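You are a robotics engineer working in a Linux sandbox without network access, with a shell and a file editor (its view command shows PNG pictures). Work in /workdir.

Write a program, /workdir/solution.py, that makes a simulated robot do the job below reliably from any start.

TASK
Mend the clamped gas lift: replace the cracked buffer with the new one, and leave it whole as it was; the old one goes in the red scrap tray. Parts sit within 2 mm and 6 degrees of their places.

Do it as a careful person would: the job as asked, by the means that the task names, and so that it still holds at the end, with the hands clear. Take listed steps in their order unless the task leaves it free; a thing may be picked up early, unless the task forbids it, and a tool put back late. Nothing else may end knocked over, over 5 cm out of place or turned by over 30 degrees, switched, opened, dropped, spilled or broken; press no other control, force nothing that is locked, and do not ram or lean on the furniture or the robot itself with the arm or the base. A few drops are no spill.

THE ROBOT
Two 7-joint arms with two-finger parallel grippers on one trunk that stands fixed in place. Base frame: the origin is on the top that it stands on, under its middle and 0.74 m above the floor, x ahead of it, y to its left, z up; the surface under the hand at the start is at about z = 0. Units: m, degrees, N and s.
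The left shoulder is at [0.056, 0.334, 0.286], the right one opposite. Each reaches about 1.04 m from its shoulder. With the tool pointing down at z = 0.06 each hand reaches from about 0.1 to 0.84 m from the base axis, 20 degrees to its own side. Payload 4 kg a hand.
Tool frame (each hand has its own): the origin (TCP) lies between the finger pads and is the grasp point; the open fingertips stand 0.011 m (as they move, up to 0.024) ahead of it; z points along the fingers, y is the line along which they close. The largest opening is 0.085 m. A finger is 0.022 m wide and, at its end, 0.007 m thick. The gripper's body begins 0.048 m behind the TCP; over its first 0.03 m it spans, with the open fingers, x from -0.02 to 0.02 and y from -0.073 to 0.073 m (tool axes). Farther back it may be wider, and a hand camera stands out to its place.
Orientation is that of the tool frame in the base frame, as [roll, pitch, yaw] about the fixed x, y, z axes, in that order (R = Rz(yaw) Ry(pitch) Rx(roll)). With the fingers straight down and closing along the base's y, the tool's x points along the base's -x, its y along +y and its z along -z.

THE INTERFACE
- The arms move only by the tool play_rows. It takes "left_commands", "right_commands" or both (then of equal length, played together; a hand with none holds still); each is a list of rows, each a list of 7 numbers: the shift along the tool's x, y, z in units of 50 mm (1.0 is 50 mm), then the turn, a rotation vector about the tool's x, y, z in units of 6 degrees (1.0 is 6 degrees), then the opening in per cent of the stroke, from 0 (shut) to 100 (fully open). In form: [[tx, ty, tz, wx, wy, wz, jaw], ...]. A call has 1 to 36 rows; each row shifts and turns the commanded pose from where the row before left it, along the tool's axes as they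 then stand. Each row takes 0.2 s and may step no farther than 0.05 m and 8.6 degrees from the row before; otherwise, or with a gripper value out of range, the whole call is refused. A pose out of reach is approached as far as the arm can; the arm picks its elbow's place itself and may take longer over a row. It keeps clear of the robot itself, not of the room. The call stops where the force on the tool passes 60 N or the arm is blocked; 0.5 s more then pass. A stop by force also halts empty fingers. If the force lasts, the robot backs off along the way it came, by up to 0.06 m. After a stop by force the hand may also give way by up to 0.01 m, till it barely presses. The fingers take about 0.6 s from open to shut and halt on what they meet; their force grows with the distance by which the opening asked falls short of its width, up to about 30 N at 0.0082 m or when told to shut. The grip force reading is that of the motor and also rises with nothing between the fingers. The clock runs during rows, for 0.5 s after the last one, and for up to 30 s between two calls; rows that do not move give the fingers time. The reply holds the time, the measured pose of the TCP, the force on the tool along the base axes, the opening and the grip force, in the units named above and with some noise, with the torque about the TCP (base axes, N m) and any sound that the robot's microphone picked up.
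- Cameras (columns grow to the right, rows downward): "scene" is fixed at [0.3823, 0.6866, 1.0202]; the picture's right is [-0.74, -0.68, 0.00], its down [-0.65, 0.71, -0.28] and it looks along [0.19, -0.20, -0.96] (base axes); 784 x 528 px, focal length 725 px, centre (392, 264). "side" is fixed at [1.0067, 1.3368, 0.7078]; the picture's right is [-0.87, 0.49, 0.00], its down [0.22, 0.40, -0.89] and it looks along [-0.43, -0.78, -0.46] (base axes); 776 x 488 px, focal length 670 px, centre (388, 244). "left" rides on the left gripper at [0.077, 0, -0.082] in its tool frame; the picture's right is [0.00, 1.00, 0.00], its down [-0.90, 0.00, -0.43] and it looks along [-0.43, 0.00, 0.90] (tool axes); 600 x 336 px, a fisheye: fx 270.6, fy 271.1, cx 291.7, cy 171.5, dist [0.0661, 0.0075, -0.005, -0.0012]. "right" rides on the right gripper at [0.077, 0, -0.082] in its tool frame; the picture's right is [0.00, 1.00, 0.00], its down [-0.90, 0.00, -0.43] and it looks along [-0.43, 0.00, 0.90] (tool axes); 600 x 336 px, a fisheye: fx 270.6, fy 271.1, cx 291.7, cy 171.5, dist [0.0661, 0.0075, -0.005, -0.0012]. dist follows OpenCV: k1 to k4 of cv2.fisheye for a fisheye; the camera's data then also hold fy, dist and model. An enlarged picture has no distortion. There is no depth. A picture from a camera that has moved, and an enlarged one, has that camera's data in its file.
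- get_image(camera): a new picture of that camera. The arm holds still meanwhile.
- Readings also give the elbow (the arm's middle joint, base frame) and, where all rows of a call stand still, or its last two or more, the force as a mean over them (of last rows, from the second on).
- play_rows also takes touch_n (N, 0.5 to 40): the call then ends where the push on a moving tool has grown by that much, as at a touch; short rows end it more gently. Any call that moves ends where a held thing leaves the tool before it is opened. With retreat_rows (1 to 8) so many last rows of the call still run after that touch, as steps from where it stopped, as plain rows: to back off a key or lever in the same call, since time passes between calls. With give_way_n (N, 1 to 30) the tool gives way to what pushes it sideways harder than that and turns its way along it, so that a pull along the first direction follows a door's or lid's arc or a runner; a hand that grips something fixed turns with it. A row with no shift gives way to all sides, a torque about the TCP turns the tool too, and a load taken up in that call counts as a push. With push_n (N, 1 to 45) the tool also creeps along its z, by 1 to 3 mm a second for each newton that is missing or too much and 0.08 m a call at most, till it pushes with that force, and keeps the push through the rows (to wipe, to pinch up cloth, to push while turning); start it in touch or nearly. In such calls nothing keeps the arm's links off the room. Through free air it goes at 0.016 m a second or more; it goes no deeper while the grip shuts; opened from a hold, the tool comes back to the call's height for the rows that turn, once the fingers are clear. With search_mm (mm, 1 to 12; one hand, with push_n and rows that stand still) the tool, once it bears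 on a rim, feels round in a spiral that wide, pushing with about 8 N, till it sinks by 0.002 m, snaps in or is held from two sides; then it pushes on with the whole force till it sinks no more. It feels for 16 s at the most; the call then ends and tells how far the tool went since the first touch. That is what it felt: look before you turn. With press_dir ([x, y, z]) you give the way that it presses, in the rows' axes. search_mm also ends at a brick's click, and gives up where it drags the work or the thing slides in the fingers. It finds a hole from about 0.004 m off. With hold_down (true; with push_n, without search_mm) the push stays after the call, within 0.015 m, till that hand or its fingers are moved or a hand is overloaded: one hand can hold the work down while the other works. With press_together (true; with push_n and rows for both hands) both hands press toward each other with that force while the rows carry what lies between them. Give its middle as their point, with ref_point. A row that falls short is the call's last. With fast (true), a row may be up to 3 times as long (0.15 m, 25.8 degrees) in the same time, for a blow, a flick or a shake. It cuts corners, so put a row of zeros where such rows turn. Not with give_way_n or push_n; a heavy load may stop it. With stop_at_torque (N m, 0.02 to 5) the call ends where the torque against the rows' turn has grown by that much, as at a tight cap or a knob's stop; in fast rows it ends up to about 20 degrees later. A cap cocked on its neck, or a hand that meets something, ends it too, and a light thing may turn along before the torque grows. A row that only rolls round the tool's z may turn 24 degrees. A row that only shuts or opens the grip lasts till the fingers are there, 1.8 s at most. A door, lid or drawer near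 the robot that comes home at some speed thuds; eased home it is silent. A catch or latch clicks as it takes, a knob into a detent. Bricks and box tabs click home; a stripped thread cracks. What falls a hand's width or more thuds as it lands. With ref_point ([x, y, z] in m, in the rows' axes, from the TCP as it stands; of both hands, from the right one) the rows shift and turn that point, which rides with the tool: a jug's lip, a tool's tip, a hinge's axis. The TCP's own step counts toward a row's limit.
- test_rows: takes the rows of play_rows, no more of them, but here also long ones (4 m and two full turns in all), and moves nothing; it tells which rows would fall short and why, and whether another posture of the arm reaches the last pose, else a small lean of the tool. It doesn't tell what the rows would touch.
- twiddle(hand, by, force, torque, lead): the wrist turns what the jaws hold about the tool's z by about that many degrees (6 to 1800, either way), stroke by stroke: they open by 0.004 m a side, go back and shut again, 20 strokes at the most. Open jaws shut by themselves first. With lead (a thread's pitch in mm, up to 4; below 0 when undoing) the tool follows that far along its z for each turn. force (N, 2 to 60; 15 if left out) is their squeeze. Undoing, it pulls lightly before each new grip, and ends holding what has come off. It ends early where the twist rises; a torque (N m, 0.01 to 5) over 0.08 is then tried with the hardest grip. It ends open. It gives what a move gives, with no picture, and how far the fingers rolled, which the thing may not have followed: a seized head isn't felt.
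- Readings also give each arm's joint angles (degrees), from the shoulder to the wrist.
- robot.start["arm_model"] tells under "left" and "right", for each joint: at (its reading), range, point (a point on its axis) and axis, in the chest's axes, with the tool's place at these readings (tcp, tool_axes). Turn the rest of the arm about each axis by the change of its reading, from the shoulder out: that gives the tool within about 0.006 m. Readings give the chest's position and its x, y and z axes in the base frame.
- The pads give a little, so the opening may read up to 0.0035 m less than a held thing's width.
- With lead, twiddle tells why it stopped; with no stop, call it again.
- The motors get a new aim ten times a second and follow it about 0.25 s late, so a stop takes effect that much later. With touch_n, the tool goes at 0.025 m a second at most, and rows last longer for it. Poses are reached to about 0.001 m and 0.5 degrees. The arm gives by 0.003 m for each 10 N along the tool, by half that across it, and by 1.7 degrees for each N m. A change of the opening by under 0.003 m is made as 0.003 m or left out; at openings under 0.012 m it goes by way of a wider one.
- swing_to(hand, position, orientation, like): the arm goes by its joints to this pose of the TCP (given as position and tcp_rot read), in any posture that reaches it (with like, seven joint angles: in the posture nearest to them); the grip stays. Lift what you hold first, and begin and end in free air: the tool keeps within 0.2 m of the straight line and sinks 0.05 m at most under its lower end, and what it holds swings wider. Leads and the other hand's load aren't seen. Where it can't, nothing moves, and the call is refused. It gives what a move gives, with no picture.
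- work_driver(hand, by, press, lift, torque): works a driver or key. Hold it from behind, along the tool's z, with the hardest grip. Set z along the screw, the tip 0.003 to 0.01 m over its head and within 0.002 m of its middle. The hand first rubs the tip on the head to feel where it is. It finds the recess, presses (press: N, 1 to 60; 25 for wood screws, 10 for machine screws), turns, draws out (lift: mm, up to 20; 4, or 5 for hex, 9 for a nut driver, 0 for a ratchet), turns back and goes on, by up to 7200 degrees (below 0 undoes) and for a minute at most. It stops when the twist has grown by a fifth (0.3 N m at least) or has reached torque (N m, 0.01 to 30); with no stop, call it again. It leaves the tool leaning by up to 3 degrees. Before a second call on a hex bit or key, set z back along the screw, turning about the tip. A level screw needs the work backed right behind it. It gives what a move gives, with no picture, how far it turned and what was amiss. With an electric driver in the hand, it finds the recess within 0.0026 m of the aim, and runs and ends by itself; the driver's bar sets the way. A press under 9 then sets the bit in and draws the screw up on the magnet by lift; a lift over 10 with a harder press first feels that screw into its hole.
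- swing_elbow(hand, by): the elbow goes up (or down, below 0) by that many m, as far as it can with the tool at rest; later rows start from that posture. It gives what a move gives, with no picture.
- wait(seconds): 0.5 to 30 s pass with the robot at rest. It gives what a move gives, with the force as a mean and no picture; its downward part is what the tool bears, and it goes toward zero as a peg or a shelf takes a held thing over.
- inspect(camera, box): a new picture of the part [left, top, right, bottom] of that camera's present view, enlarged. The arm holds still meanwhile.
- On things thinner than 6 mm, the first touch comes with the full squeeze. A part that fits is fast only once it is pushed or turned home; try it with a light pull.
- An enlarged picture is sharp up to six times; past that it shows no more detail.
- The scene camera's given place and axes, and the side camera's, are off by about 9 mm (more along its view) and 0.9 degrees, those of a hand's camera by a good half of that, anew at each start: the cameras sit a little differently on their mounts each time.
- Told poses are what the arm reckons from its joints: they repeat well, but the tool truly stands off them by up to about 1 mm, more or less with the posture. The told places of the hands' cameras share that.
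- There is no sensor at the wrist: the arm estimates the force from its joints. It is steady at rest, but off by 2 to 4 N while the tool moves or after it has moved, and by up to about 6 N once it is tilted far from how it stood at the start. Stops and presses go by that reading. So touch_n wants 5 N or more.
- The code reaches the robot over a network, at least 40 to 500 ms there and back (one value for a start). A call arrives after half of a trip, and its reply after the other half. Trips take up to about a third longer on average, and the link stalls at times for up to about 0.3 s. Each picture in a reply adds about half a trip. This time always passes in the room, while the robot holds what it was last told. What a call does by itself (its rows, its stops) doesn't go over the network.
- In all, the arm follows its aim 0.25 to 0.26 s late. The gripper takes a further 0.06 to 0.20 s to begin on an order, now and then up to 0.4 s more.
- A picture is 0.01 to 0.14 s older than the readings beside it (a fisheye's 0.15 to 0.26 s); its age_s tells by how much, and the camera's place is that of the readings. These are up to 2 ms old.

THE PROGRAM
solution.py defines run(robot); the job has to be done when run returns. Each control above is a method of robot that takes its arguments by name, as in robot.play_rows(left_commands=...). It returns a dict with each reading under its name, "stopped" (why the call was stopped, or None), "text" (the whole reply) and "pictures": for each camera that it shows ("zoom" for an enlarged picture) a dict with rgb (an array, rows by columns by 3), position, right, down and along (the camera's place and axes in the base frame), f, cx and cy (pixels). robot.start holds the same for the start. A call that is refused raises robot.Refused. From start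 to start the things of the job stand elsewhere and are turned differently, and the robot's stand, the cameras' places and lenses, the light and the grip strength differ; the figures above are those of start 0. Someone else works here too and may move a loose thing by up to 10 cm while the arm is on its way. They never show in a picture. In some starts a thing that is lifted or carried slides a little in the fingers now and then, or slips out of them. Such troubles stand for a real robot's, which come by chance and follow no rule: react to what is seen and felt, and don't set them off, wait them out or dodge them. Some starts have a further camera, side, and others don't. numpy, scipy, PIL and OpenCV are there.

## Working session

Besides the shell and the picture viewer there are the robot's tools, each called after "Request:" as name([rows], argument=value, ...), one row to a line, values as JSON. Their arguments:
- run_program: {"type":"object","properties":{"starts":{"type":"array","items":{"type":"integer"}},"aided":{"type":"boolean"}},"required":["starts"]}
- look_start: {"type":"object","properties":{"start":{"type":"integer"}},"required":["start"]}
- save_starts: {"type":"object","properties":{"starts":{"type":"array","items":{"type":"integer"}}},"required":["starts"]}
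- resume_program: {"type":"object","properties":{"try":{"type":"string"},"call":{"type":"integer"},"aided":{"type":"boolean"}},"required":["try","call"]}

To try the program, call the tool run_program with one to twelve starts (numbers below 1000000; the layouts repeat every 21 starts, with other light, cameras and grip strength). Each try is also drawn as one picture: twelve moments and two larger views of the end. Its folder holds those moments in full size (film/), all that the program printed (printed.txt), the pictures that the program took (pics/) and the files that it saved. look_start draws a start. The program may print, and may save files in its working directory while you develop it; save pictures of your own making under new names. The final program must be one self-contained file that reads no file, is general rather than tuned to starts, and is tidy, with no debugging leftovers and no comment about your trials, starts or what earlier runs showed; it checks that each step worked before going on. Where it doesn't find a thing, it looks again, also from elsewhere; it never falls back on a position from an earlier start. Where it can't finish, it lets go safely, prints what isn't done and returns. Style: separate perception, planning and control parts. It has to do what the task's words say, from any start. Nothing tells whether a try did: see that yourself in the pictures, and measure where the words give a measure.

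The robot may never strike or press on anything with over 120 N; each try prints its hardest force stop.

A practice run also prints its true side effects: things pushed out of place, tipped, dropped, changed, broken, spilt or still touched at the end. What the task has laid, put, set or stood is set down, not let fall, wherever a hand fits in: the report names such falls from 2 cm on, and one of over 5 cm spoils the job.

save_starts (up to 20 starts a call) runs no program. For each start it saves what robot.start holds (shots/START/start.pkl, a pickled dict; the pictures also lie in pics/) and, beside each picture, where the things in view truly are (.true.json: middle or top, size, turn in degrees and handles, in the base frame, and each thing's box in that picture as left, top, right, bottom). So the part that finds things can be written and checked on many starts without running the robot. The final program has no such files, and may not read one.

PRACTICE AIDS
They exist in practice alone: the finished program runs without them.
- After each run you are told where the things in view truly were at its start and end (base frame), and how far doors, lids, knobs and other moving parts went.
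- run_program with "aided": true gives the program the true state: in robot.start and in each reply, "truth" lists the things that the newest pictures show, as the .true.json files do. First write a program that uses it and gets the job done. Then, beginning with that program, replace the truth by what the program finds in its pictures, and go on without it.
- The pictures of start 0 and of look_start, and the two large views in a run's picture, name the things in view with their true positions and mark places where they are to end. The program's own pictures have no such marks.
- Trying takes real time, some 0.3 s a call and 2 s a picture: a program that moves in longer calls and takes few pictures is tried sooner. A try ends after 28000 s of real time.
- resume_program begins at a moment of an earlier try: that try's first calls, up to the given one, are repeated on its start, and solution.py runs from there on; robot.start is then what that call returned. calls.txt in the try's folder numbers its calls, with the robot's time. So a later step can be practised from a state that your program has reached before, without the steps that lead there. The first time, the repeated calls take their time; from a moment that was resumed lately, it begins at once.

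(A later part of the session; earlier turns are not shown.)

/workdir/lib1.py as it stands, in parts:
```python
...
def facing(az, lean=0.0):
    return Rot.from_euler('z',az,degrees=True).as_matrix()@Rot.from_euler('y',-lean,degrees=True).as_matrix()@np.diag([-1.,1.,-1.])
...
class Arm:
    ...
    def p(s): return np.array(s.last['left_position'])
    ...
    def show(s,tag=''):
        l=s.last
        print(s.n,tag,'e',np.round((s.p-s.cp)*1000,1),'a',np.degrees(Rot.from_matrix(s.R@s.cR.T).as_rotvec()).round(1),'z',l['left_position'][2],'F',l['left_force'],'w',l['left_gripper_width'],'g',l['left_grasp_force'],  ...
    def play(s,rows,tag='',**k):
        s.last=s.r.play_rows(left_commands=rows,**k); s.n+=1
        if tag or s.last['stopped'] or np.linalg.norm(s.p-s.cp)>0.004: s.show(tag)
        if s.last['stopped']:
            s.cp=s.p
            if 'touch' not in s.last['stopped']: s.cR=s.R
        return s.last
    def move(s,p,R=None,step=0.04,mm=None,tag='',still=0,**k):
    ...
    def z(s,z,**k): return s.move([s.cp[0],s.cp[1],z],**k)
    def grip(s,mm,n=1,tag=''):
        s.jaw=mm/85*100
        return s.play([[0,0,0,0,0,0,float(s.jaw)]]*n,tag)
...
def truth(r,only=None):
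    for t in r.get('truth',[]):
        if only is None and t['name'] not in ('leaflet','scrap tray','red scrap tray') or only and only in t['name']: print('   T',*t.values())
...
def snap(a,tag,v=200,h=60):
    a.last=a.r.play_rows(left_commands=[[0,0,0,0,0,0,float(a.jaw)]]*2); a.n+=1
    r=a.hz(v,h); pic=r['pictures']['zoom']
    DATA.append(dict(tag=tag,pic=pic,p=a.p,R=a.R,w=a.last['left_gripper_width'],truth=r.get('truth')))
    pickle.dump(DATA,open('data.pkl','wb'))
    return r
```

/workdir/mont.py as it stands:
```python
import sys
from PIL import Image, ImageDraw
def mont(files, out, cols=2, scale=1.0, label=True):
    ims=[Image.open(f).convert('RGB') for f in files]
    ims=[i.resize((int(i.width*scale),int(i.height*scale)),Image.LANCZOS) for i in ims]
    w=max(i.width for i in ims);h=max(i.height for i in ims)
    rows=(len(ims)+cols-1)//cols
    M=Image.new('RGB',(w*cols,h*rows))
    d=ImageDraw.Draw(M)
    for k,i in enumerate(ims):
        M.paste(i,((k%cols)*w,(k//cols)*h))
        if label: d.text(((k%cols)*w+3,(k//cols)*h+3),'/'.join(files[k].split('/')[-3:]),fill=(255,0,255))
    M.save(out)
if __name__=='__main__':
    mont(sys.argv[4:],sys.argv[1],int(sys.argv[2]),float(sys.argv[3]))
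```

View /workdir/tmp/a.png

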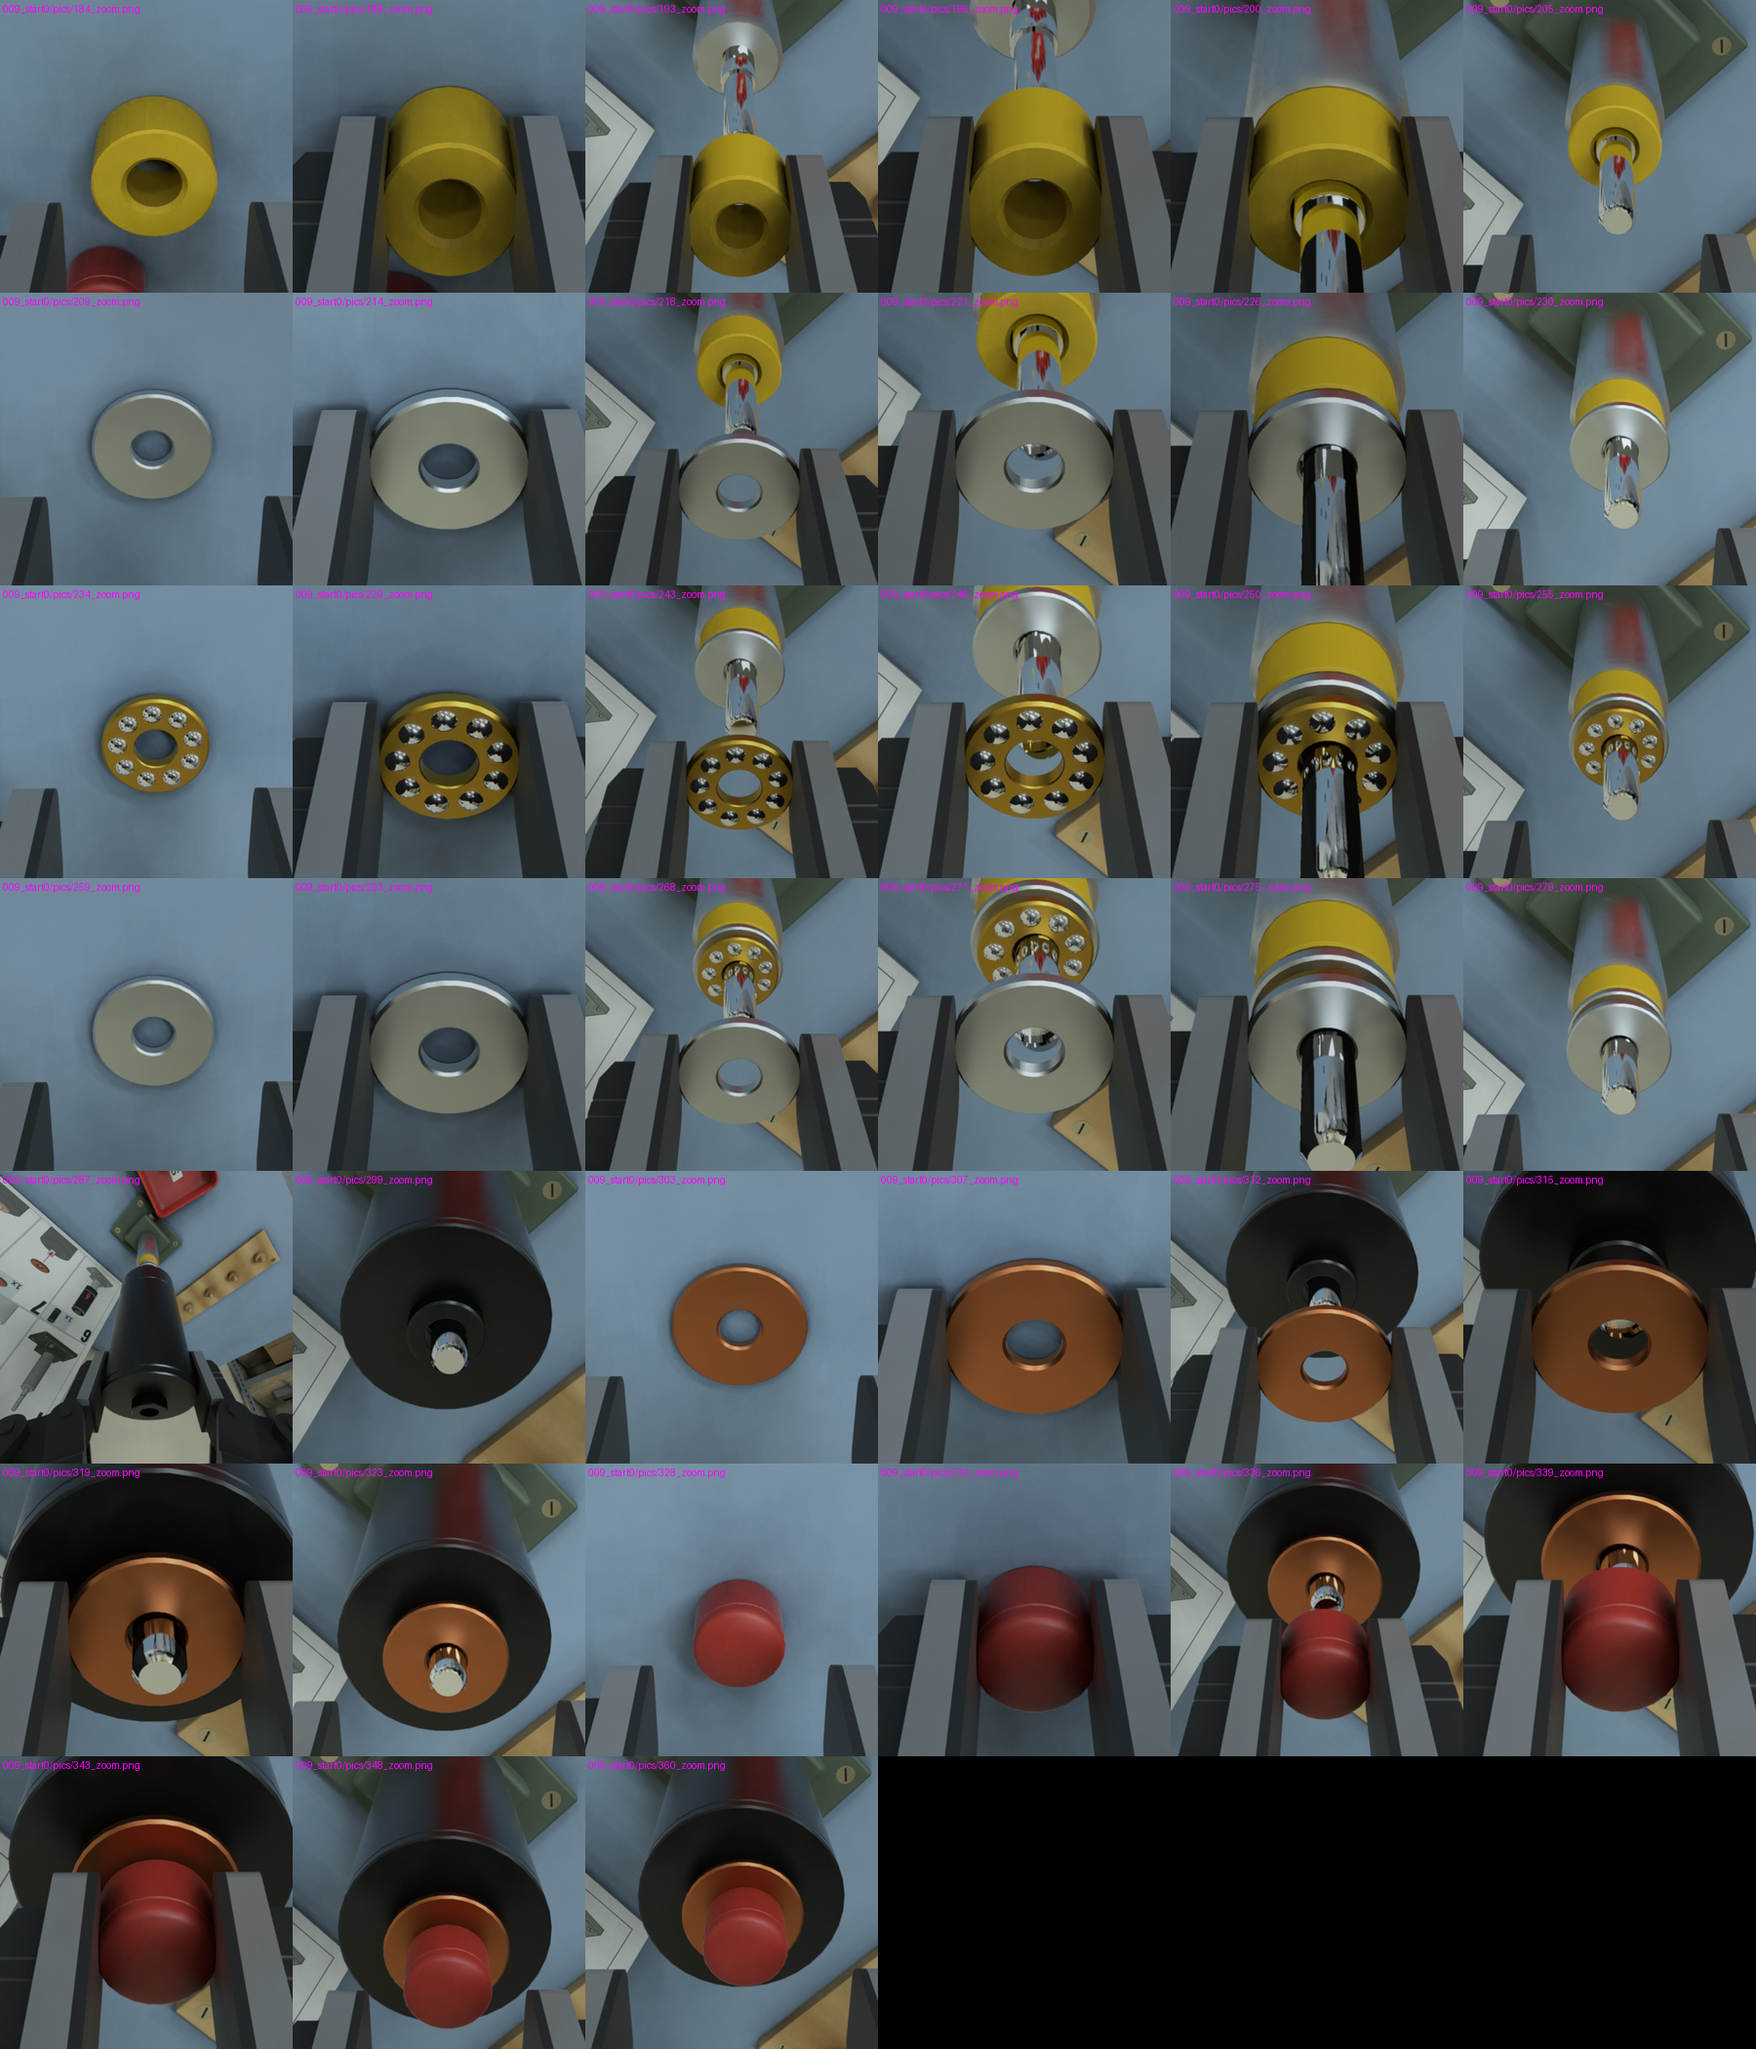

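```bash
cd /workdir; sed -n '148,152p;178,186p' runs/009_start0/calls.txt; cat > exp.py <<'EOF'
def run(robot):
    R=facing(0); L=np.array([0.708,0.508])
    a=Arm(robot,R,0,[*L,0.205]); a.show('start')
    z0=0.0242; C=L+[0.0002,0.0005]
    for d in ([0,0],[0.001,0],[0.002,0],[-0.002,0],[0,0.002],[0,-0.002],[0.003,0],[0,0.003],[-0.003,0],[0.004,0]):
        a.move([*(C+d),0.205]); a.z(z0+0.167,step=0.004,still=1); e=a.p[:2]-C
        a.z(z0+0.158,step=0.002,still=1,tag='off %s got %s'%(d,(e*1000).round(1)))
        if a.p[2]-a.cp[2]>0.002: snap(a,'miss',220,50)
        a.z(0.205,step=0.005)
    truth(snap(a,'after',220,50),'race')
EOF
cat lib1.py exp.py > solution.py
```

```text
148 225.6 s play_rows
149 228.2 s play_rows
150 230.7 s play_rows
151 233.0 s play_rows
152 234.1 s play_rows
178 270.3 s play_rows
179 271.4 s play_rows
180 271.6 s inspect
181 274.2 s play_rows
182 277.2 s play_rows
183 278.5 s play_rows
184 278.7 s inspect
185 280.7 s play_rows
186 281.9 s play_rows
```

Request:
resume_program(try="009_start0", call=182, aided=true)

```text
start 0: the program ran to its end; ended at 357 s after 58 calls; force stops 0; side effects: gl race0 is still touched; picture: runs/010_start0/film.png
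truly, at the start (base frame, m): new buffer middle [0.555, 0.419, 0.008], turned 96.0 degrees; outer sleeve middle [0.708, 0.508, 0.094], turned -135.0 degrees; copper washer middle [0.708, 0.508, 0.153], turned -135.0 degrees; retaining cap middle [0.708, 0.508, 0.163], turned -135.0 degrees; scrap tray top [0.606, 0.536, 0.004], turned -151.0 degrees
truly, at the end (base frame, m): new buffer middle [0.708, 0.508, 0.123], turned 120.0 degrees; bearing race middle [0.711, 0.508, 0.186], turned -135.0 degrees; ball cage middle [0.501, 0.37, 0.003], turned -134.0 degrees; bearing race middle [0.482, 0.48, 0.002], turned -135.0 degrees; outer sleeve middle [0.439, 0.238, 0.058], turned -135.0 degrees; copper washer middle [0.453, 0.423, 0.001], turned -135.0 degrees; retaining cap middle [0.581, 0.395, 0.007], turned -130.0 degrees; cracked buffer middle [0.607, 0.535, 0.012], turned -135.0 degrees; scrap tray top [0.606, 0.537, 0.004], turned -151.0 degrees; red scrap tray middle [0.606, 0.537, 0.013], turned -151.0 degrees; leaflet middle [0.712, 0.251, 0.133], turned -137.0 degrees
0 start e [-0.3 -0.5 -0.9] a [ 0.  -0.1  0.1] z 0.2041 F [-1.0, 0.9, -2.2] w 0.0249 g 29.6
3 off [0, 0] got [-0.3 -0.1] e [-0.3 -0.4  0.6] a [ 0.1 -0.1  0.1] z 0.1828 F [0.4, 2.6, -1.0] w 0.0249 g 29.7
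7 off [0.001, 0] got [ 0.5 -0.5] e [-1.   0.   1.2] a [-0.  -0.   0.1] z 0.1834 F [0.3, 0.6, -2.4] w 0.0249 g 29.3
11 off [0.002, 0] got [ 2.1 -0.5] e [-0.3 -0.9  4.8] a [-0.  -0.3 -0. ] z 0.187 F [-2.3, -1.1, 3.4] w 0.0249 g 29.9
17 off [-0.002, 0] got [-2.8 -0.9] e [-0.8 -0.3  5. ] a [ 0.  -0.2  0.1] z 0.1872 F [-1.5, 1.8, 1.0] w 0.0249 g 30.1
23 off [0, 0.002] got [-0.6  2. ] e [-0.8 -0.1  5. ] a [ 0.  -0.2  0.1] z 0.1872 F [-1.1, 0.4, 4.1] w 0.0249 g 30.2
29 off [0, -0.002] got [-0.7 -2.7] e [-0.8 -0.2  4.7] a [ 0.  -0.1  0.1] z 0.1869 F [-1.6, 3.0, 2.3] w 0.0249 g 29.7
35 off [0.003, 0] got [ 2.9 -0.7] e [ 0.2 -0.3  4.7] a [ 0.  -0.1  0.1] z 0.1869 F [-0.5, 2.6, 1.1] w 0.0249 g 29.9
41 off [0, 0.003] got [-0.7  3.1] e [-0.8  0.1  5. ] a [ 0.  -0.2  0.1] z 0.1872 F [-1.0, 0.4, 1.6] w 0.0249 g 29.3
47 off [-0.003, 0] got [-3.7 -0.2] e [-0.7  0.1  4.8] a [ 0.  -0.2  0.1] z 0.187 F [-0.6, 0.3, 0.7] w 0.0249 g 30.3
53 off [0.004, 0] got [ 3.6 -0.4] e [-0.6  0.1  4.9] a [ 0.  -0.1  0.1] z 0.1871 F [-2.2, 1.3, 0.5] w 0.0249 g 30.1
56  e [-1.1 -0.2  4.3] a [ 0.  -0.1  0.1] z 0.2093 F [-0.4, 0.3, -1.6] w 0.0249 g 30.2
   T bearing race [0.711, 0.508, 0.186] [0.025, 0.025, 0.003] -135.0 0 [0.185, 0.188]
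   T bearing race [0.482, 0.48, 0.002] [0.025, 0.025, 0.003] -135.0 0 [0.0, 0.003]
```

```bash
cd /workdir; cat > exp.py <<'EOF'
def run(robot):
    R=facing(0); L=np.array([0.708,0.508])
    a=Arm(robot,R,0,[*L,0.205]); a.show('start')
    z0=0.0242; C=L+[0.0002,0.0005]
    for d,dz,sn in (([0.003,0],0.158,0),([0.003,0],0.158,1),([0.003,0],0.160,1),([0.003,0],0.155,0),([0.003,0],0.155,1)):
        a.move([*(C+d),0.205],tag='a'); a.z(z0+0.167,step=0.004,still=1,tag='b'); e=a.p[:2]-C
        a.z(z0+dz,step=0.002,still=1,tag='off %s got %s'%(d,(e*1000).round(1)))
        if sn: a.grip(0,2,tag='still')
        a.z(0.205,step=0.005,tag='up'); a.cp=np.array([*a.cp[:2],a.p[2]]) if abs(a.p[2]-a.cp[2])>0.002 else a.cp
    a.move([*(C+[0.003,0]),0.205],tag='a'); a.z(z0+0.166,step=0.004,still=1,tag='b')
    r=a.play([[0,0,0,0,0,0,0]]*3,'search',push_n=6,search_mm=4); print(r['text'])
    truth(snap(a,'after',220,50),'race')
EOF
cat lib1.py exp.py > solution.py
```

```text
(no output)
```

Request:
resume_program(try="009_start0", call=182, aided=true)

```text
start 0: the program ran to its end; ended at 325 s after 28 calls; force stops 0; side effects: gl race0 is still touched; picture: runs/011_start0/film.png
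truly, at the start (base frame, m): new buffer middle [0.555, 0.419, 0.008], turned 96.0 degrees; outer sleeve middle [0.708, 0.508, 0.094], turned -135.0 degrees; copper washer middle [0.708, 0.508, 0.153], turned -135.0 degrees; retaining cap middle [0.708, 0.508, 0.163], turned -135.0 degrees; scrap tray top [0.606, 0.536, 0.004], turned -151.0 degrees
truly, at the end (base frame, m): new buffer middle [0.708, 0.508, 0.123], turned 120.0 degrees; bearing race middle [0.709, 0.508, 0.161], turned -131.0 degrees; ball cage middle [0.501, 0.37, 0.003], turned -134.0 degrees; bearing race middle [0.482, 0.48, 0.002], turned -135.0 degrees; outer sleeve middle [0.439, 0.238, 0.058], turned -135.0 degrees; copper washer middle [0.453, 0.423, 0.001], turned -135.0 degrees; retaining cap middle [0.581, 0.395, 0.007], turned -130.0 degrees; cracked buffer middle [0.607, 0.535, 0.012], turned -135.0 degrees; scrap tray top [0.606, 0.537, 0.004], turned -151.0 degrees; red scrap tray middle [0.606, 0.537, 0.013], turned -151.0 degrees; leaflet middle [0.712, 0.251, 0.133], turned -137.0 degrees
0.5  0.7] a [ 0.  -0.1  0.1] z 0.2057 F [-1.9, 1.2, -1.4] w 0.0249 g 30.4
16 b e [-0.2 -0.5  0.8] a [ 0.  -0.1  0.1] z 0.192 F [-0.4, 0.9, -2.9] w 0.0249 g 30.1
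17 off [0.003, 0] got [ 2.8 -0.5] e [-0.5 -0.3  5.2] a [ 0.2 -0.3  0. ] z 0.1844 F [-0.7, 1.9, 3.4] w 0.0249 g 29.9
18 up e [-0.4 -0.9  1.2] a [ 0.  -0.1  0.1] z 0.2062 F [0.2, 0.4, -0.9] w 0.0249 g 30.1
19 a e [-0.4 -1.   0.8] a [ 0.  -0.1  0.1] z 0.2058 F [0.3, 0.3, -0.9] w 0.0249 g 30.0
20 b e [-0.3 -0.5  1. ] a [ 0.  -0.1  0.1] z 0.1922 F [0.7, 0.3, -1.5] w 0.0249 g 30.1
21 off [0.003, 0] got [ 2.7 -0.5] e [-0.7 -0.2  5.3] a [ 0.1 -0.2  0.1] z 0.1845 F [-0.4, 0.3, 4.1] w 0.0249 g 30.2
22 still e [-0.7 -0.1  5.3] a [ 0.1 -0.2  0.1] z 0.1845 F [-0.3, 0.5, 4.0] w 0.0249 g 30.0
23 up e [-0.8 -0.5  1.2] a [ 0.  -0.1  0.1] z 0.2062 F [-1.2, 2.4, -1.8] w 0.0249 g 29.1
24 a e [-0.8 -0.7  0.8] a [ 0.  -0.1  0.1] z 0.2058 F [-1.2, 2.3, -1.8] w 0.0249 g 30.1
25 b e [-0.2 -1.   1.2] a [ 0.  -0.1  0.1] z 0.1914 F [-0.8, 1.1, 0.2] w 0.0249 g 29.3
26 search e [-1.6 -0.1 -6.9] a [-0.1  0.5 -0.1] z 0.1833 F [-0.9, 2.7, -1.7] w 0.0249 g 29.5 the left tool went since the first touch: [-0.0013, 0.0001, -0.0011] stopped in row 3 (left hand): it sank and bears again, or is held from two sides; the commanded pose is now the measured one
clock: 323.3
left_position: [0.7096, 0.5084, 0.1833]
left_tcp_rot: [-179.9, -0.5, 179.9]
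left_force: [-0.9, 2.7, -1.7]
left_mean force: [-1.8, 3.45, 3.71]
left_ft_torque: [-0.39, -0.14, 0.07]
left_gripper_width: 0.0249
left_grasp_force: 29.5
left_joint angles: [-4.1, 62.3, 48.2, 33.4, -41.3, 94.1, -151.5]
left_elbow: [0.433, 0.3648, 0.477]
right_position: [0.3736, 0.0407, 0.356]
right_tcp_rot: [-180.0, 0.0, 180.0]
right_force: [-0.1, 0.3, 0.3]
right_mean force: [-0.1, 0.3, 0.26]
right_ft_torque: [-0.05, 0.03, 0.11]
right_gripper_width: 0.0851
right_grasp_force: 0.1
right_joint angles: [50.3, 24.0, 1.2, 66.9, -0.5, 89.2, 130.8]
right_elbow: [0.1742, -0.2019, 0.6699]
left joints allow a turn about the tool's z of: [340.0, -20.0]
the left tool went since the first touch: [-0.0013, 0.0001, -0.0011]
chest position: [0.0, -0.0001, 0.2857]
chest axes: [[1.0, 0.0, 0.0], [0.0, 1.0, 0.0], [0.0, 0.0, 1.0]]
stopped in row 3 (left hand): it sank and bears again, or is held from two sides; the commanded pose is now the measured one
   T bearing race [0.709, 0.508, 0.161] [0.025, 0.025, 0.003] -131.0 33 [0.15, 0.172]
   T bearing race [0.482, 0.48, 0.002] [0.025, 0.025, 0.003] -135.0 0 [0.0, 0.003]
```

```bash
cd /workdir; head -16 runs/011_start0/printed.txt | cut -c1-150; python3 mont.py tmp/a.png 3 0.6 $(ls runs/010_start0/pics/*.png | tail -2) $(ls runs/011_start0/pics/*.png | tail -1)
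```

```text
0 start e [-0.3 -0.5 -0.9] a [ 0.  -0.1  0.1] z 0.2041 F [-1.0, 0.9, -2.2] w 0.0249 g 29.6
1 a e [-0.8 -0.6 -0.3] a [-0.  -0.   0.1] z 0.2047 F [-1.5, 1.2, -1.0] w 0.0249 g 29.9
2 b e [ 0.  -0.8 -0.1] a [ 0.  -0.1  0.1] z 0.1911 F [-0.1, 2.3, -1.8] w 0.0249 g 29.8
3 off [0.003, 0] got [ 3.  -0.8] e [ 0.1 -0.7  4.2] a [ 0.1 -0.3  0.1] z 0.1864 F [-0.2, 1.8, 4.6] w 0.0249 g 29.9
4 up e [-0.7 -0.8  0.2] a [ 0.  -0.1  0.1] z 0.2052 F [0.5, 1.6, -3.4] w 0.0249 g 29.7
5 a e [-0.6 -0.9  0.1] a [ 0.  -0.1  0.1] z 0.2051 F [0.6, 1.7, -3.4] w 0.0249 g 29.9
6 b e [ 0.  -0.8 -0.1] a [ 0.  -0.1  0.1] z 0.1911 F [0.3, 0.9, -1.3] w 0.0249 g 29.7
7 off [0.003, 0] got [ 3.  -0.8] e [-0.6 -0.5  4. ] a [ 0.1 -0.1  0.1] z 0.1862 F [-1.1, -0.2, 4.3] w 0.0249 g 29.7
8 still e [-0.5 -0.5  4. ] a [ 0.1 -0.1  0.1] z 0.1862 F [-0.9, -0.1, 4.2] w 0.0249 g 29.7
9 up e [-0.4 -0.7  0.6] a [ 0.  -0.1  0.2] z 0.2056 F [-0.8, 0.0, -2.0] w 0.0249 g 29.9
10 a e [-0.2 -1.1  0.8] a [ 0.  -0.1  0.1] z 0.2058 F [-1.0, 0.4, -2.4] w 0.0249 g 30.0
11 b e [-0.3 -0.5  0.7] a [ 0.  -0.1  0.1] z 0.1919 F [-0.1, 0.9, -2.8] w 0.0249 g 29.8
12 off [0.003, 0] got [ 2.7 -0.5] e [-0.2 -0.5  1.8] a [ 0.  -0.1  0.1] z 0.186 F [0.8, 0.4, 0.7] w 0.0249 g 29.9
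13 still e [-0.2 -0.5  1.8] a [ 0.  -0.1  0.1] z 0.186 F [0.7, 0.5, 0.9] w 0.0249 g 30.0
14 up e [ 0.  -0.4  0.6] a [ 0.  -0.1  0.1] z 0.2056 F [-2.0, 1.3, -1.7] w 0.0249 g 29.4
15 a e [ 0.  -0.5  0.7] a [ 0.  -0.1  0.1] z 0.2057 F [-1.9, 1.2, -1.4] w 0.0249 g 30.4
```

View /workdir/tmp/a.png

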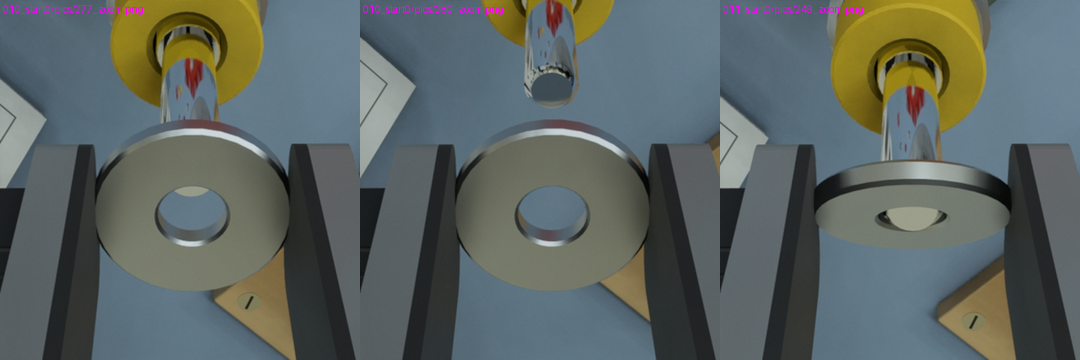

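```bash
cd /workdir; cat runs/009_start0/pics/000_left.json 2>/dev/null | head -c 900; echo; python3 - <<'EOF'
import pickle,numpy as np
d=pickle.load(open('runs/007_start0/data.pkl','rb'))
for x in d[:9]:
    p=x['pic']; A=np.array([p['right'],p['down'],p['along']]).T
    print(x['tag'],x['p'],(x['R'].T@(p['position']-x['p'])*1000).round(1),(x['R'].T@A)[:,2].round(4),(x['R'].T@A)[:,0].round(4),p['f'],p['cx'],p['cy'],p['rgb'].shape)
print({k:v for k,v in p.items() if k!='rgb'})
s=pickle.load(open('shots/3/start.pkl','rb'))
print({k:v for k,v in s['pictures']['left'].items() if k!='rgb'}, s['left_position'])
for k in range(20):
    s=pickle.load(open(f'shots/{k}/start.pkl','rb')); p=s['pictures']['left']
    from scipy.spatial.transform import Rotation as Rot
    R=Rot.from_euler('xyz',s['left_tcp_rot'],degrees=True).as_matrix()
    print(k,(R.T@(p['position']-np.array(s['left_position']))*1000).round(1),(R.T@p['along']).round(4),(R.T@p['right']).round(4),s['chest position'])
EOF
```

```text
cal0 [0.7082 0.5078 0.2042] [ 78.2   0.3 -81.7] [-4.305e-01  3.000e-04  9.026e-01] [-1.3e-03  1.0e+00 -8.0e-04] 1106.2 298.3 218.5 (600, 600, 3)
cal-90 [0.7082 0.5075 0.2047] [ 77.4  -1.5 -81.5] [-4.292e-01 -5.000e-04  9.033e-01] [-1.5e-03  1.0e+00 -2.0e-04] 1106.2 298.3 218.5 (600, 600, 3)
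cal-180 [0.7079 0.5078 0.2047] [ 75.5  -0.5 -81.3] [-0.4301 -0.0011  0.9028] [-7.e-04  1.e+00  9.e-04] 1106.2 298.3 218.5 (600, 600, 3)
cal-270 [0.7083 0.5077 0.2047] [ 76.4   1.2 -81.5] [-4.316e-01  2.000e-04  9.020e-01] [-5.e-04  1.e+00 -5.e-04] 1106.2 298.3 218.5 (600, 600, 3)
calh [0.708  0.508  0.2398] [ 75.5  -0.4 -81.5] [-0.4305 -0.0011  0.9026] [-7.e-04  1.e+00  9.e-04] 1310.2 298.4 358.6 (600, 600, 3)
cals [0.6675 0.5078 0.2096] [ 77.3  -1.3 -81.2] [-0.4304 -0.0012  0.9027] [-1.6e-03  1.0e+00  5.0e-04] 660.9 298.9 245.5 (600, 600, 3)
calf [0.6678 0.5076 0.2099] [ 77.9   0.1 -81.6] [-0.4293 -0.      0.9032] [-1.5e-03  1.0e+00 -6.0e-04] 1057.4 298.4 6.7 (600, 600, 3)
side_all [0.6778 0.5    0.1656] [ 77.9   0.3 -82.3] [-0.4295 -0.      0.903 ] [-9.e-04  1.e+00 -4.e-04] 1524.4 297.8 -76.4 (600, 600, 3)
cap_lean [0.703  0.5098 0.2186] [ 78.2  -0.1 -82.2] [-4.300e-01 -7.000e-04  9.028e-01] [-1.200e-03  9.999e-01  3.000e-04] 1534.8 298.1 -48.2 (600, 600, 3)
{'position': array([0.6006, 0.5465, 0.2509]), 'right': array([0.3407, 0.9401, 0.0049]), 'down': array([ 0.5329, -0.1974,  0.8228]), 'along': array([ 0.7746, -0.2776, -0.5683]), 'f': 1534.8, 'cx': 298.1, 'cy': -48.2, 'age_s': 0.22}
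{'position': array([0.3546, 0.4556, 0.441 ]), 'right': array([ 3.2e-03,  1.0e+00, -2.0e-04]), 'down': array([ 0.9029, -0.0028,  0.4298]), 'along': array([ 0.4298, -0.0016, -0.9029]), 'f': 270.6, 'cx': 291.7, 'cy': 171.5, 'fy': 271.1, 'dist': array([ 0.0661,  0.0075, -0.005 , -0.0012]), 'model': 'fisheye', 'age_s': 0.184} [0.4319, 0.4546, 0.3594]
0 [ 78.3   0.4 -81.6] [-4.292e-01 -2.000e-04  9.032e-01] [-1.2e-03  1.0e+00 -4.0e-04] [0.0, -0.0001, 0.2857]
1 [ 78.   -0.6 -81.4] [-0.4303  0.0028  0.9027] [ 5.0e-04  1.0e+00 -2.7e-03] [-0.0002, 0.0002, 0.2859]
2 [ 75.7   0.6 -81.3] [-4.310e-01  3.000e-04  9.023e-01] [1.4e-03 1.0e+00 3.0e-04] [0.0001, -0.0, 0.2857]
3 [ 77.2   0.9 -81.7] [-4.282e-01 -8.000e-04  9.036e-01] [-1.5e-03  1.0e+00  2.0e-04] [-0.0001, -0.0001, 0.2857]
4 [ 75.7   0.5 -81.7] [-0.4307 -0.002   0.9025] [-5.e-04  1.e+00  2.e-03] [-0.0, -0.0002, 0.2858]
5 [ 76.1  -0.5 -81.6] [-0.4311  0.001   0.9023] [ 5.e-04  1.e+00 -8.e-04] [-0.0, -0.0001, 0.2859]
6 [ 76.    0.2 -81.7] [-4.282e-01 -1.000e-04  9.037e-01] [-3.e-04  1.e+00  0.e+00] [0.0, -0.0, 0.2858]
7 [ 76.1   0.  -81.6] [-4.298e-01  5.000e-04  9.029e-01] [1.2e-03 1.0e+00 1.0e-04] [-0.0001, -0.0, 0.2858]
8 [ 76.9  -0.8 -81.5] [-4.294e-01  5.000e-04  9.031e-01] [ 5.e-04  1.e+00 -4.e-04] [-0.0002, -0.0, 0.2858]
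9 [ 78.    0.1 -81.7] [-4.297e-01 -2.000e-04  9.030e-01] [-6.e-04  1.e+00 -1.e-04] [0.0001, -0.0, 0.2858]
10 [ 76.2   0.7 -81.4] [-4.304e-01 -4.000e-04  9.026e-01] [-7.e-04  1.e+00  2.e-04] [-0.0, 0.0001, 0.2855]
11 [ 76.4  -0.7 -81.7] [-0.4294 -0.0011  0.9031] [-3.0e-04  1.0e+00  1.1e-03] [-0.0002, 0.0001, 0.2858]
12 [ 78.   -0.3 -81.3] [-4.318e-01  4.000e-04  9.020e-01] [-2.e-04  1.e+00 -5.e-04] [-0.0, -0.0, 0.2858]
13 [ 76.5   1.2 -81.5] [-4.310e-01  6.000e-04  9.023e-01] [ 7.e-04  1.e+00 -3.e-04] [-0.0001, 0.0, 0.2858]
14 [ 78.2  -0.  -81.5] [-0.4293  0.001   0.9032] [ 1.1e-03  1.0e+00 -7.0e-04] [0.0, 0.0001, 0.2858]
15 [ 77.8   0.7 -81.2] [-4.305e-01  7.000e-04  9.027e-01] [ 1.3e-03  1.0e+00 -2.0e-04] [-0.0, -0.0001, 0.2858]
16 [ 75.8  -0.8 -81.3] [-4.316e-01 -6.000e-04  9.021e-01] [0.e+00 1.e+00 7.e-04] [-0.0001, 0.0001, 0.286]
17 [ 75.7   1.1 -81.3] [-0.4297 -0.0012  0.903 ] [-7.e-04  1.e+00  9.e-04] [-0.0001, -0.0001, 0.2859]
18 [ 77.4  -0.7 -81.3] [-4.301e-01  5.000e-04  9.028e-01] [ 9.e-04  1.e+00 -1.e-04] [0.0002, -0.0001, 0.2858]
19 [ 76.5   1.2 -81.4] [-4.304e-01  3.000e-04  9.027e-01] [-5.e-04  1.e+00 -5.e-04] [0.0, 0.0, 0.2858]
```

```bash
cd /workdir; mkdir -p dev; cat > dev/vis.py <<'EOF'
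import numpy as np, cv2
from scipy.spatial.transform import Rotation as Rot
from scipy.optimize import least_squares
MM=1e-3
class View:
    def __init__(s,pic,position=None,axes=None):
        s.rgb=np.ascontiguousarray(pic['rgb'])
        s.position=np.array(pic['position'],float) if position is None else position
        s.axes=np.column_stack([pic['right'],pic['down'],pic['along']]) if axes is None else axes
        s.f=np.array([pic['f'],pic.get('fy',pic['f'])],float); s.c=np.array([pic['cx'],pic['cy']],float)
        s.dist=pic['dist'] if pic.get('model')=='fisheye' else None
        s._g={}
    def project(s,P):
        q=(np.asarray(P)-s.position)@s.axes
        if s.dist is None: return q[...,:2]/np.maximum(q[...,2:],1e-4)*s.f+s.c
        r=np.maximum(np.hypot(q[...,0],q[...,1]),1e-9); t=np.arctan2(r,q[...,2]); k=s.dist
        u=np.minimum(t,1.4)**2
        return q[...,:2]*(t*(1+u*(k[0]+u*(k[1]+u*(k[2]+u*k[3]))))/r)[...,None]*s.f+s.c
    def gradients(s,sigma):
        sigma=round(sigma,1)
        if sigma not in s._g:
            im=cv2.GaussianBlur(np.log(s.rgb.astype(np.float32)+20),(0,0),sigma)
            gx=cv2.Sobel(im,-1,1,0,scale=sigma/8*2.5); gy=cv2.Sobel(im,-1,0,1,scale=sigma/8*2.5)
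            xx,yy,xy=(gx*gx).sum(2),(gy*gy).sum(2),(gx*gy).sum(2)
            m=np.sqrt(xx+yy)+1e-6; w=m/(m+G0)/m**2
            s._g[sigma]=np.dstack([(xx-yy)*w,2*xy*w])
        return s._g[sigma]
G0=0.15
def sample(img,uv):
    uv=np.asarray(uv,np.float32); sh=uv.shape[:-1]
    m=uv.reshape(-1,sh[-1],2)
    return cv2.remap(img,m,None,cv2.INTER_LINEAR,borderMode=cv2.BORDER_CONSTANT).reshape(*sh,-1)
class Solid:
    RES=0.1*MM
    def __init__(s,*profiles):
        s.profiles=[np.array(p,float)*MM for p in profiles]
        allp=np.vstack(s.profiles); s.radius=allp[:,0].max(); s.z0=allp[:,1].min(); s.height=allp[:,1].max()
        m=np.zeros((int((s.height-s.z0)/s.RES)+5,int(s.radius/s.RES)+5),np.uint8)
        for p in s.profiles: cv2.fillPoly(m,[np.round((p-[0,s.z0])/s.RES+[0,2]).astype(np.int32)],1)
        s.mask=cv2.erode(m,np.ones((3,3),np.uint8)).astype(bool)
    def edges(s,eye,spacing=1.0*MM):
        """eye in the solid's frame -> visible edge points, tangents"""
        P=[];T=[]
        for prof in s.profiles:
            for r,z in prof:
                if r<=0: continue
                a=np.linspace(0,2*np.pi,max(16,int(2*np.pi*r/spacing)),endpoint=False)
                P.append(np.column_stack([r*np.cos(a),r*np.sin(a),np.full(len(a),z)])); T.append(np.column_stack([-np.sin(a),np.cos(a),0*a]))
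            for (r0,z0),(r1,z1) in zip(prof,prof[1:]):
                if r0==r1 and r0>0 and z1-z0>3*MM and np.hypot(*eye[:2])>1.2*r0:
                    zs=np.arange(z0+spacing/2,z1,spacing)
                    for sg in (-1,1):
                        a=np.arctan2(eye[1],eye[0])+sg*np.arccos(r0/np.hypot(*eye[:2]))
                        P.append(np.column_stack([0*zs+r0*np.cos(a),0*zs+r0*np.sin(a),zs])); T.append(np.tile([0,0,1.],(len(zs),1)))
        P=np.vstack(P);T=np.vstack(T)
        v=s.visible(P,eye)
        return P[v],T[v]
    def visible(s,P,eye):
        d=eye-P; d/=np.linalg.norm(d,axis=1)[:,None]
        Q=P[:,None]+d[:,None]*np.geomspace(0.25*MM,0.15,70)[:,None]
        i=np.clip(np.round((Q[...,2]-s.z0)/s.RES+2).astype(int),0,s.mask.shape[0]-1); j=np.minimum(np.round(np.hypot(Q[...,0],Q[...,1])/s.RES).astype(int),s.mask.shape[1]-1)
        return ~s.mask[i,j].any(1)
def outline(view,solid,origin,R=np.eye(3),spacing=1*MM):
    P,T=solid.edges(R.T@(view.position-origin),spacing); P=P@R.T; T=T@R.T
    uv=view.project(origin+P); t=view.project(origin+P+T*0.1*MM)-uv
    h,w=view.rgb.shape[:2]
    ok=(uv[:,0]>2)&(uv[:,0]<w-3)&(uv[:,1]>2)&(uv[:,1]<h-3)
    a=2*np.arctan2(t[:,1],t[:,0])
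    return P[ok],-np.column_stack([np.cos(a),np.sin(a)])[ok]
def score(view,P,N,origins,sigma):
    g=sample(view.gradients(sigma),view.project(origins[:,None]+P))
    return np.maximum((g*N).sum(-1),0).mean(-1)
def fit(view,solid,guess,reach=8*MM,free_z=False,R=np.eye(3)):
    best=np.array(guess,float); pxm=view.f[0]/np.linalg.norm(best-view.position)
    step=max(reach/16,0.3*MM); n=int(np.ceil(reach/step))
    while True:
        P,N=outline(view,solid,best,R,max(1*MM,step*2))
        if len(P)<20: return best,0.
        k=np.arange(-n,n+1); kz=np.arange(-2,3)*2 if free_z and n<=3 else [0]
        ray=(best+[0,0,solid.height]-view.position); ray/=ray[2]
        G=np.stack(np.meshgrid(k,k,kz),-1).reshape(-1,3)*step
        O=best+G*[1,1,0]+G[:,2:]*ray
        sc=score(view,P,N,O,max(1.0,0.6*step*pxm)); best=O[sc.argmax()]
        if step<0.05*MM: return best,float(sc.max())
        step*=0.6; n=3
def draw(view,solid,origin,R=np.eye(3),scale=1,col=(0,255,0)):
    im=cv2.resize(view.rgb,None,fx=scale,fy=scale,interpolation=cv2.INTER_CUBIC)
    P,N=outline(view,solid,origin,R,0.7*MM)
    for u,v in (view.project(origin+P)+0.5)*scale-0.5: cv2.circle(im,(int(round(u*8)),int(round(v*8))),6,col,-1,cv2.LINE_AA,3)
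    return im
def ring(ri,ro,z0,z1,c,ci=None):
    ci=c if ci is None else ci
    return [(ri+ci,z0),(ro-c,z0),(ro,z0+c),(ro,z1-c),(ro-c,z1),(ri+ci,z1),(ri,z1-ci),(ri,z0+ci)]
A_NOM=np.array([[0,1,0],[-0.9028,0,-0.4301],[-0.4301,0,0.9028]]).T
def handview(d,mount):
    pic=d['pic']; A=np.column_stack([pic['right'],pic['down'],pic['along']]); R=A@A_NOM.T
    return View(pic,d['p']+R@mount[:3],A@Rot.from_rotvec(mount[3:]).as_matrix())
def sheet(ims,cols,out):
    h=max(i.shape[0] for i in ims); w=max(i.shape[1] for i in ims); rows=-(-len(ims)//cols)
    M=np.zeros((rows*h,cols*w,3),np.uint8)
    for k,i in enumerate(ims): M[k//cols*h:k//cols*h+i.shape[0],k%cols*w:k%cols*w+i.shape[1]]=i
    cv2.imwrite(out,M[...,::-1])
EOF
cat > dev/t1.py <<'EOF'
import sys,pickle,time; sys.path.insert(0,'dev')
from vis import *
d=pickle.load(open('runs/007_start0/data.pkl','rb'))[:8]
LIFT=Solid([(0,37),(25,37),(25,146),(24.3,146.7),(0,146.7)],ring(4.5,14,152,154.5,0.5),[(0,155),(9,155),(9,167.5),(7.5,169.5),(0,169.5)])
m=np.array([0.0769,0,-0.0815,0,0,0.])
for it in range(2):
    obs=[]
    for x in d[:7]:
        v=handview(x,m); t=time.time()
        o,s=fit(v,LIFT,[0.708,0.508,0],10*MM if it==0 else 2*MM,True); print(x['tag'],(o*1000).round(2),round(s,3),round(time.time()-t,2))
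        obs.append(v.axes.T@(o+[0,0,0.155]-v.position))
    def res(p):
        out=[]
        for x,q in zip(d,obs):
            v=handview(x,p[:6]); e=v.axes.T@(np.array([p[6],p[7],0.155])-v.position)-q; u=q/np.linalg.norm(q)
            out+=list((e-0.85*u*(e@u))/0.15e-3)
        return np.r_[out,(p[:3]-[0.0769,0,-0.0815])/0.004,p[3:6]/0.008]
    r=least_squares(res,np.r_[m,0.708,0.508],x_scale=1e-3); m=r.x[:6]; print((r.x*1000).round(2),r.fun.round(1))
np.save('tmp/m0.npy',r.x)
sheet([draw(handview(x,m),LIFT,np.array([*r.x[6:],0]),scale=1.5) for x in (d[0],d[2],d[4],d[7])],2,'tmp/a.png')
EOF
python3 dev/t1.py
```

```text
cal0 [707.28 511.23   3.46] 0.305 0.23
cal-90 [708.16 508.61   3.46] 0.304 0.18
cal-180 [708.72 507.87   3.46] 0.294 0.17
cal-270 [704.94 507.84   3.46] 0.293 0.18
calh [710.72 507.31   3.46] 0.311 0.18
cals [711.62 509.83   3.46] 0.373 0.16
calf [708.66 510.82   3.46] 0.37 0.17
[ 7.6870e+01 -8.8000e-01 -7.3650e+01 -1.8810e+01 -5.8500e+00  2.1000e-01
  7.0790e+02  5.0903e+02] [-2.7 -0.1 -3.4 10.  -6.1 -3.5  3.9  0.8 -3.4 -7.8  3.  -3.3  1.4  7.1
 -2.7 -6.7  0.2 -2.3  0.8 -7.  -1.9 -0.  -0.2  2.  -2.4 -0.7  0. ]
cal0 [707.62 508.1    1.57] 0.476 0.1
cal-90 [707.5  508.51   1.57] 0.469 0.1
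cal-180 [708.7  508.6    1.57] 0.42 0.1
cal-270 [708.04 507.99   1.57] 0.482 0.1
calh [707.39 508.95   1.57] 0.46 0.1
cals [707.79 508.82   1.57] 0.522 0.09
calf [708.47 508.03   1.57] 0.517 0.09
[ 7.3660e+01 -1.5000e+00 -7.3780e+01  4.1200e+00  5.4000e-01  3.6700e+00
  7.0796e+02  5.0834e+02] [-0.1 -0.3 -0.   1.4 -1.3 -0.   0.1  2.  -0.  -1.1 -0.2 -0.   0.7 -0.8
 -0.1 -1.3  0.2  0.6  0.2 -0.  -1.3 -0.8 -0.4  1.9  0.5  0.1  0.5]
```

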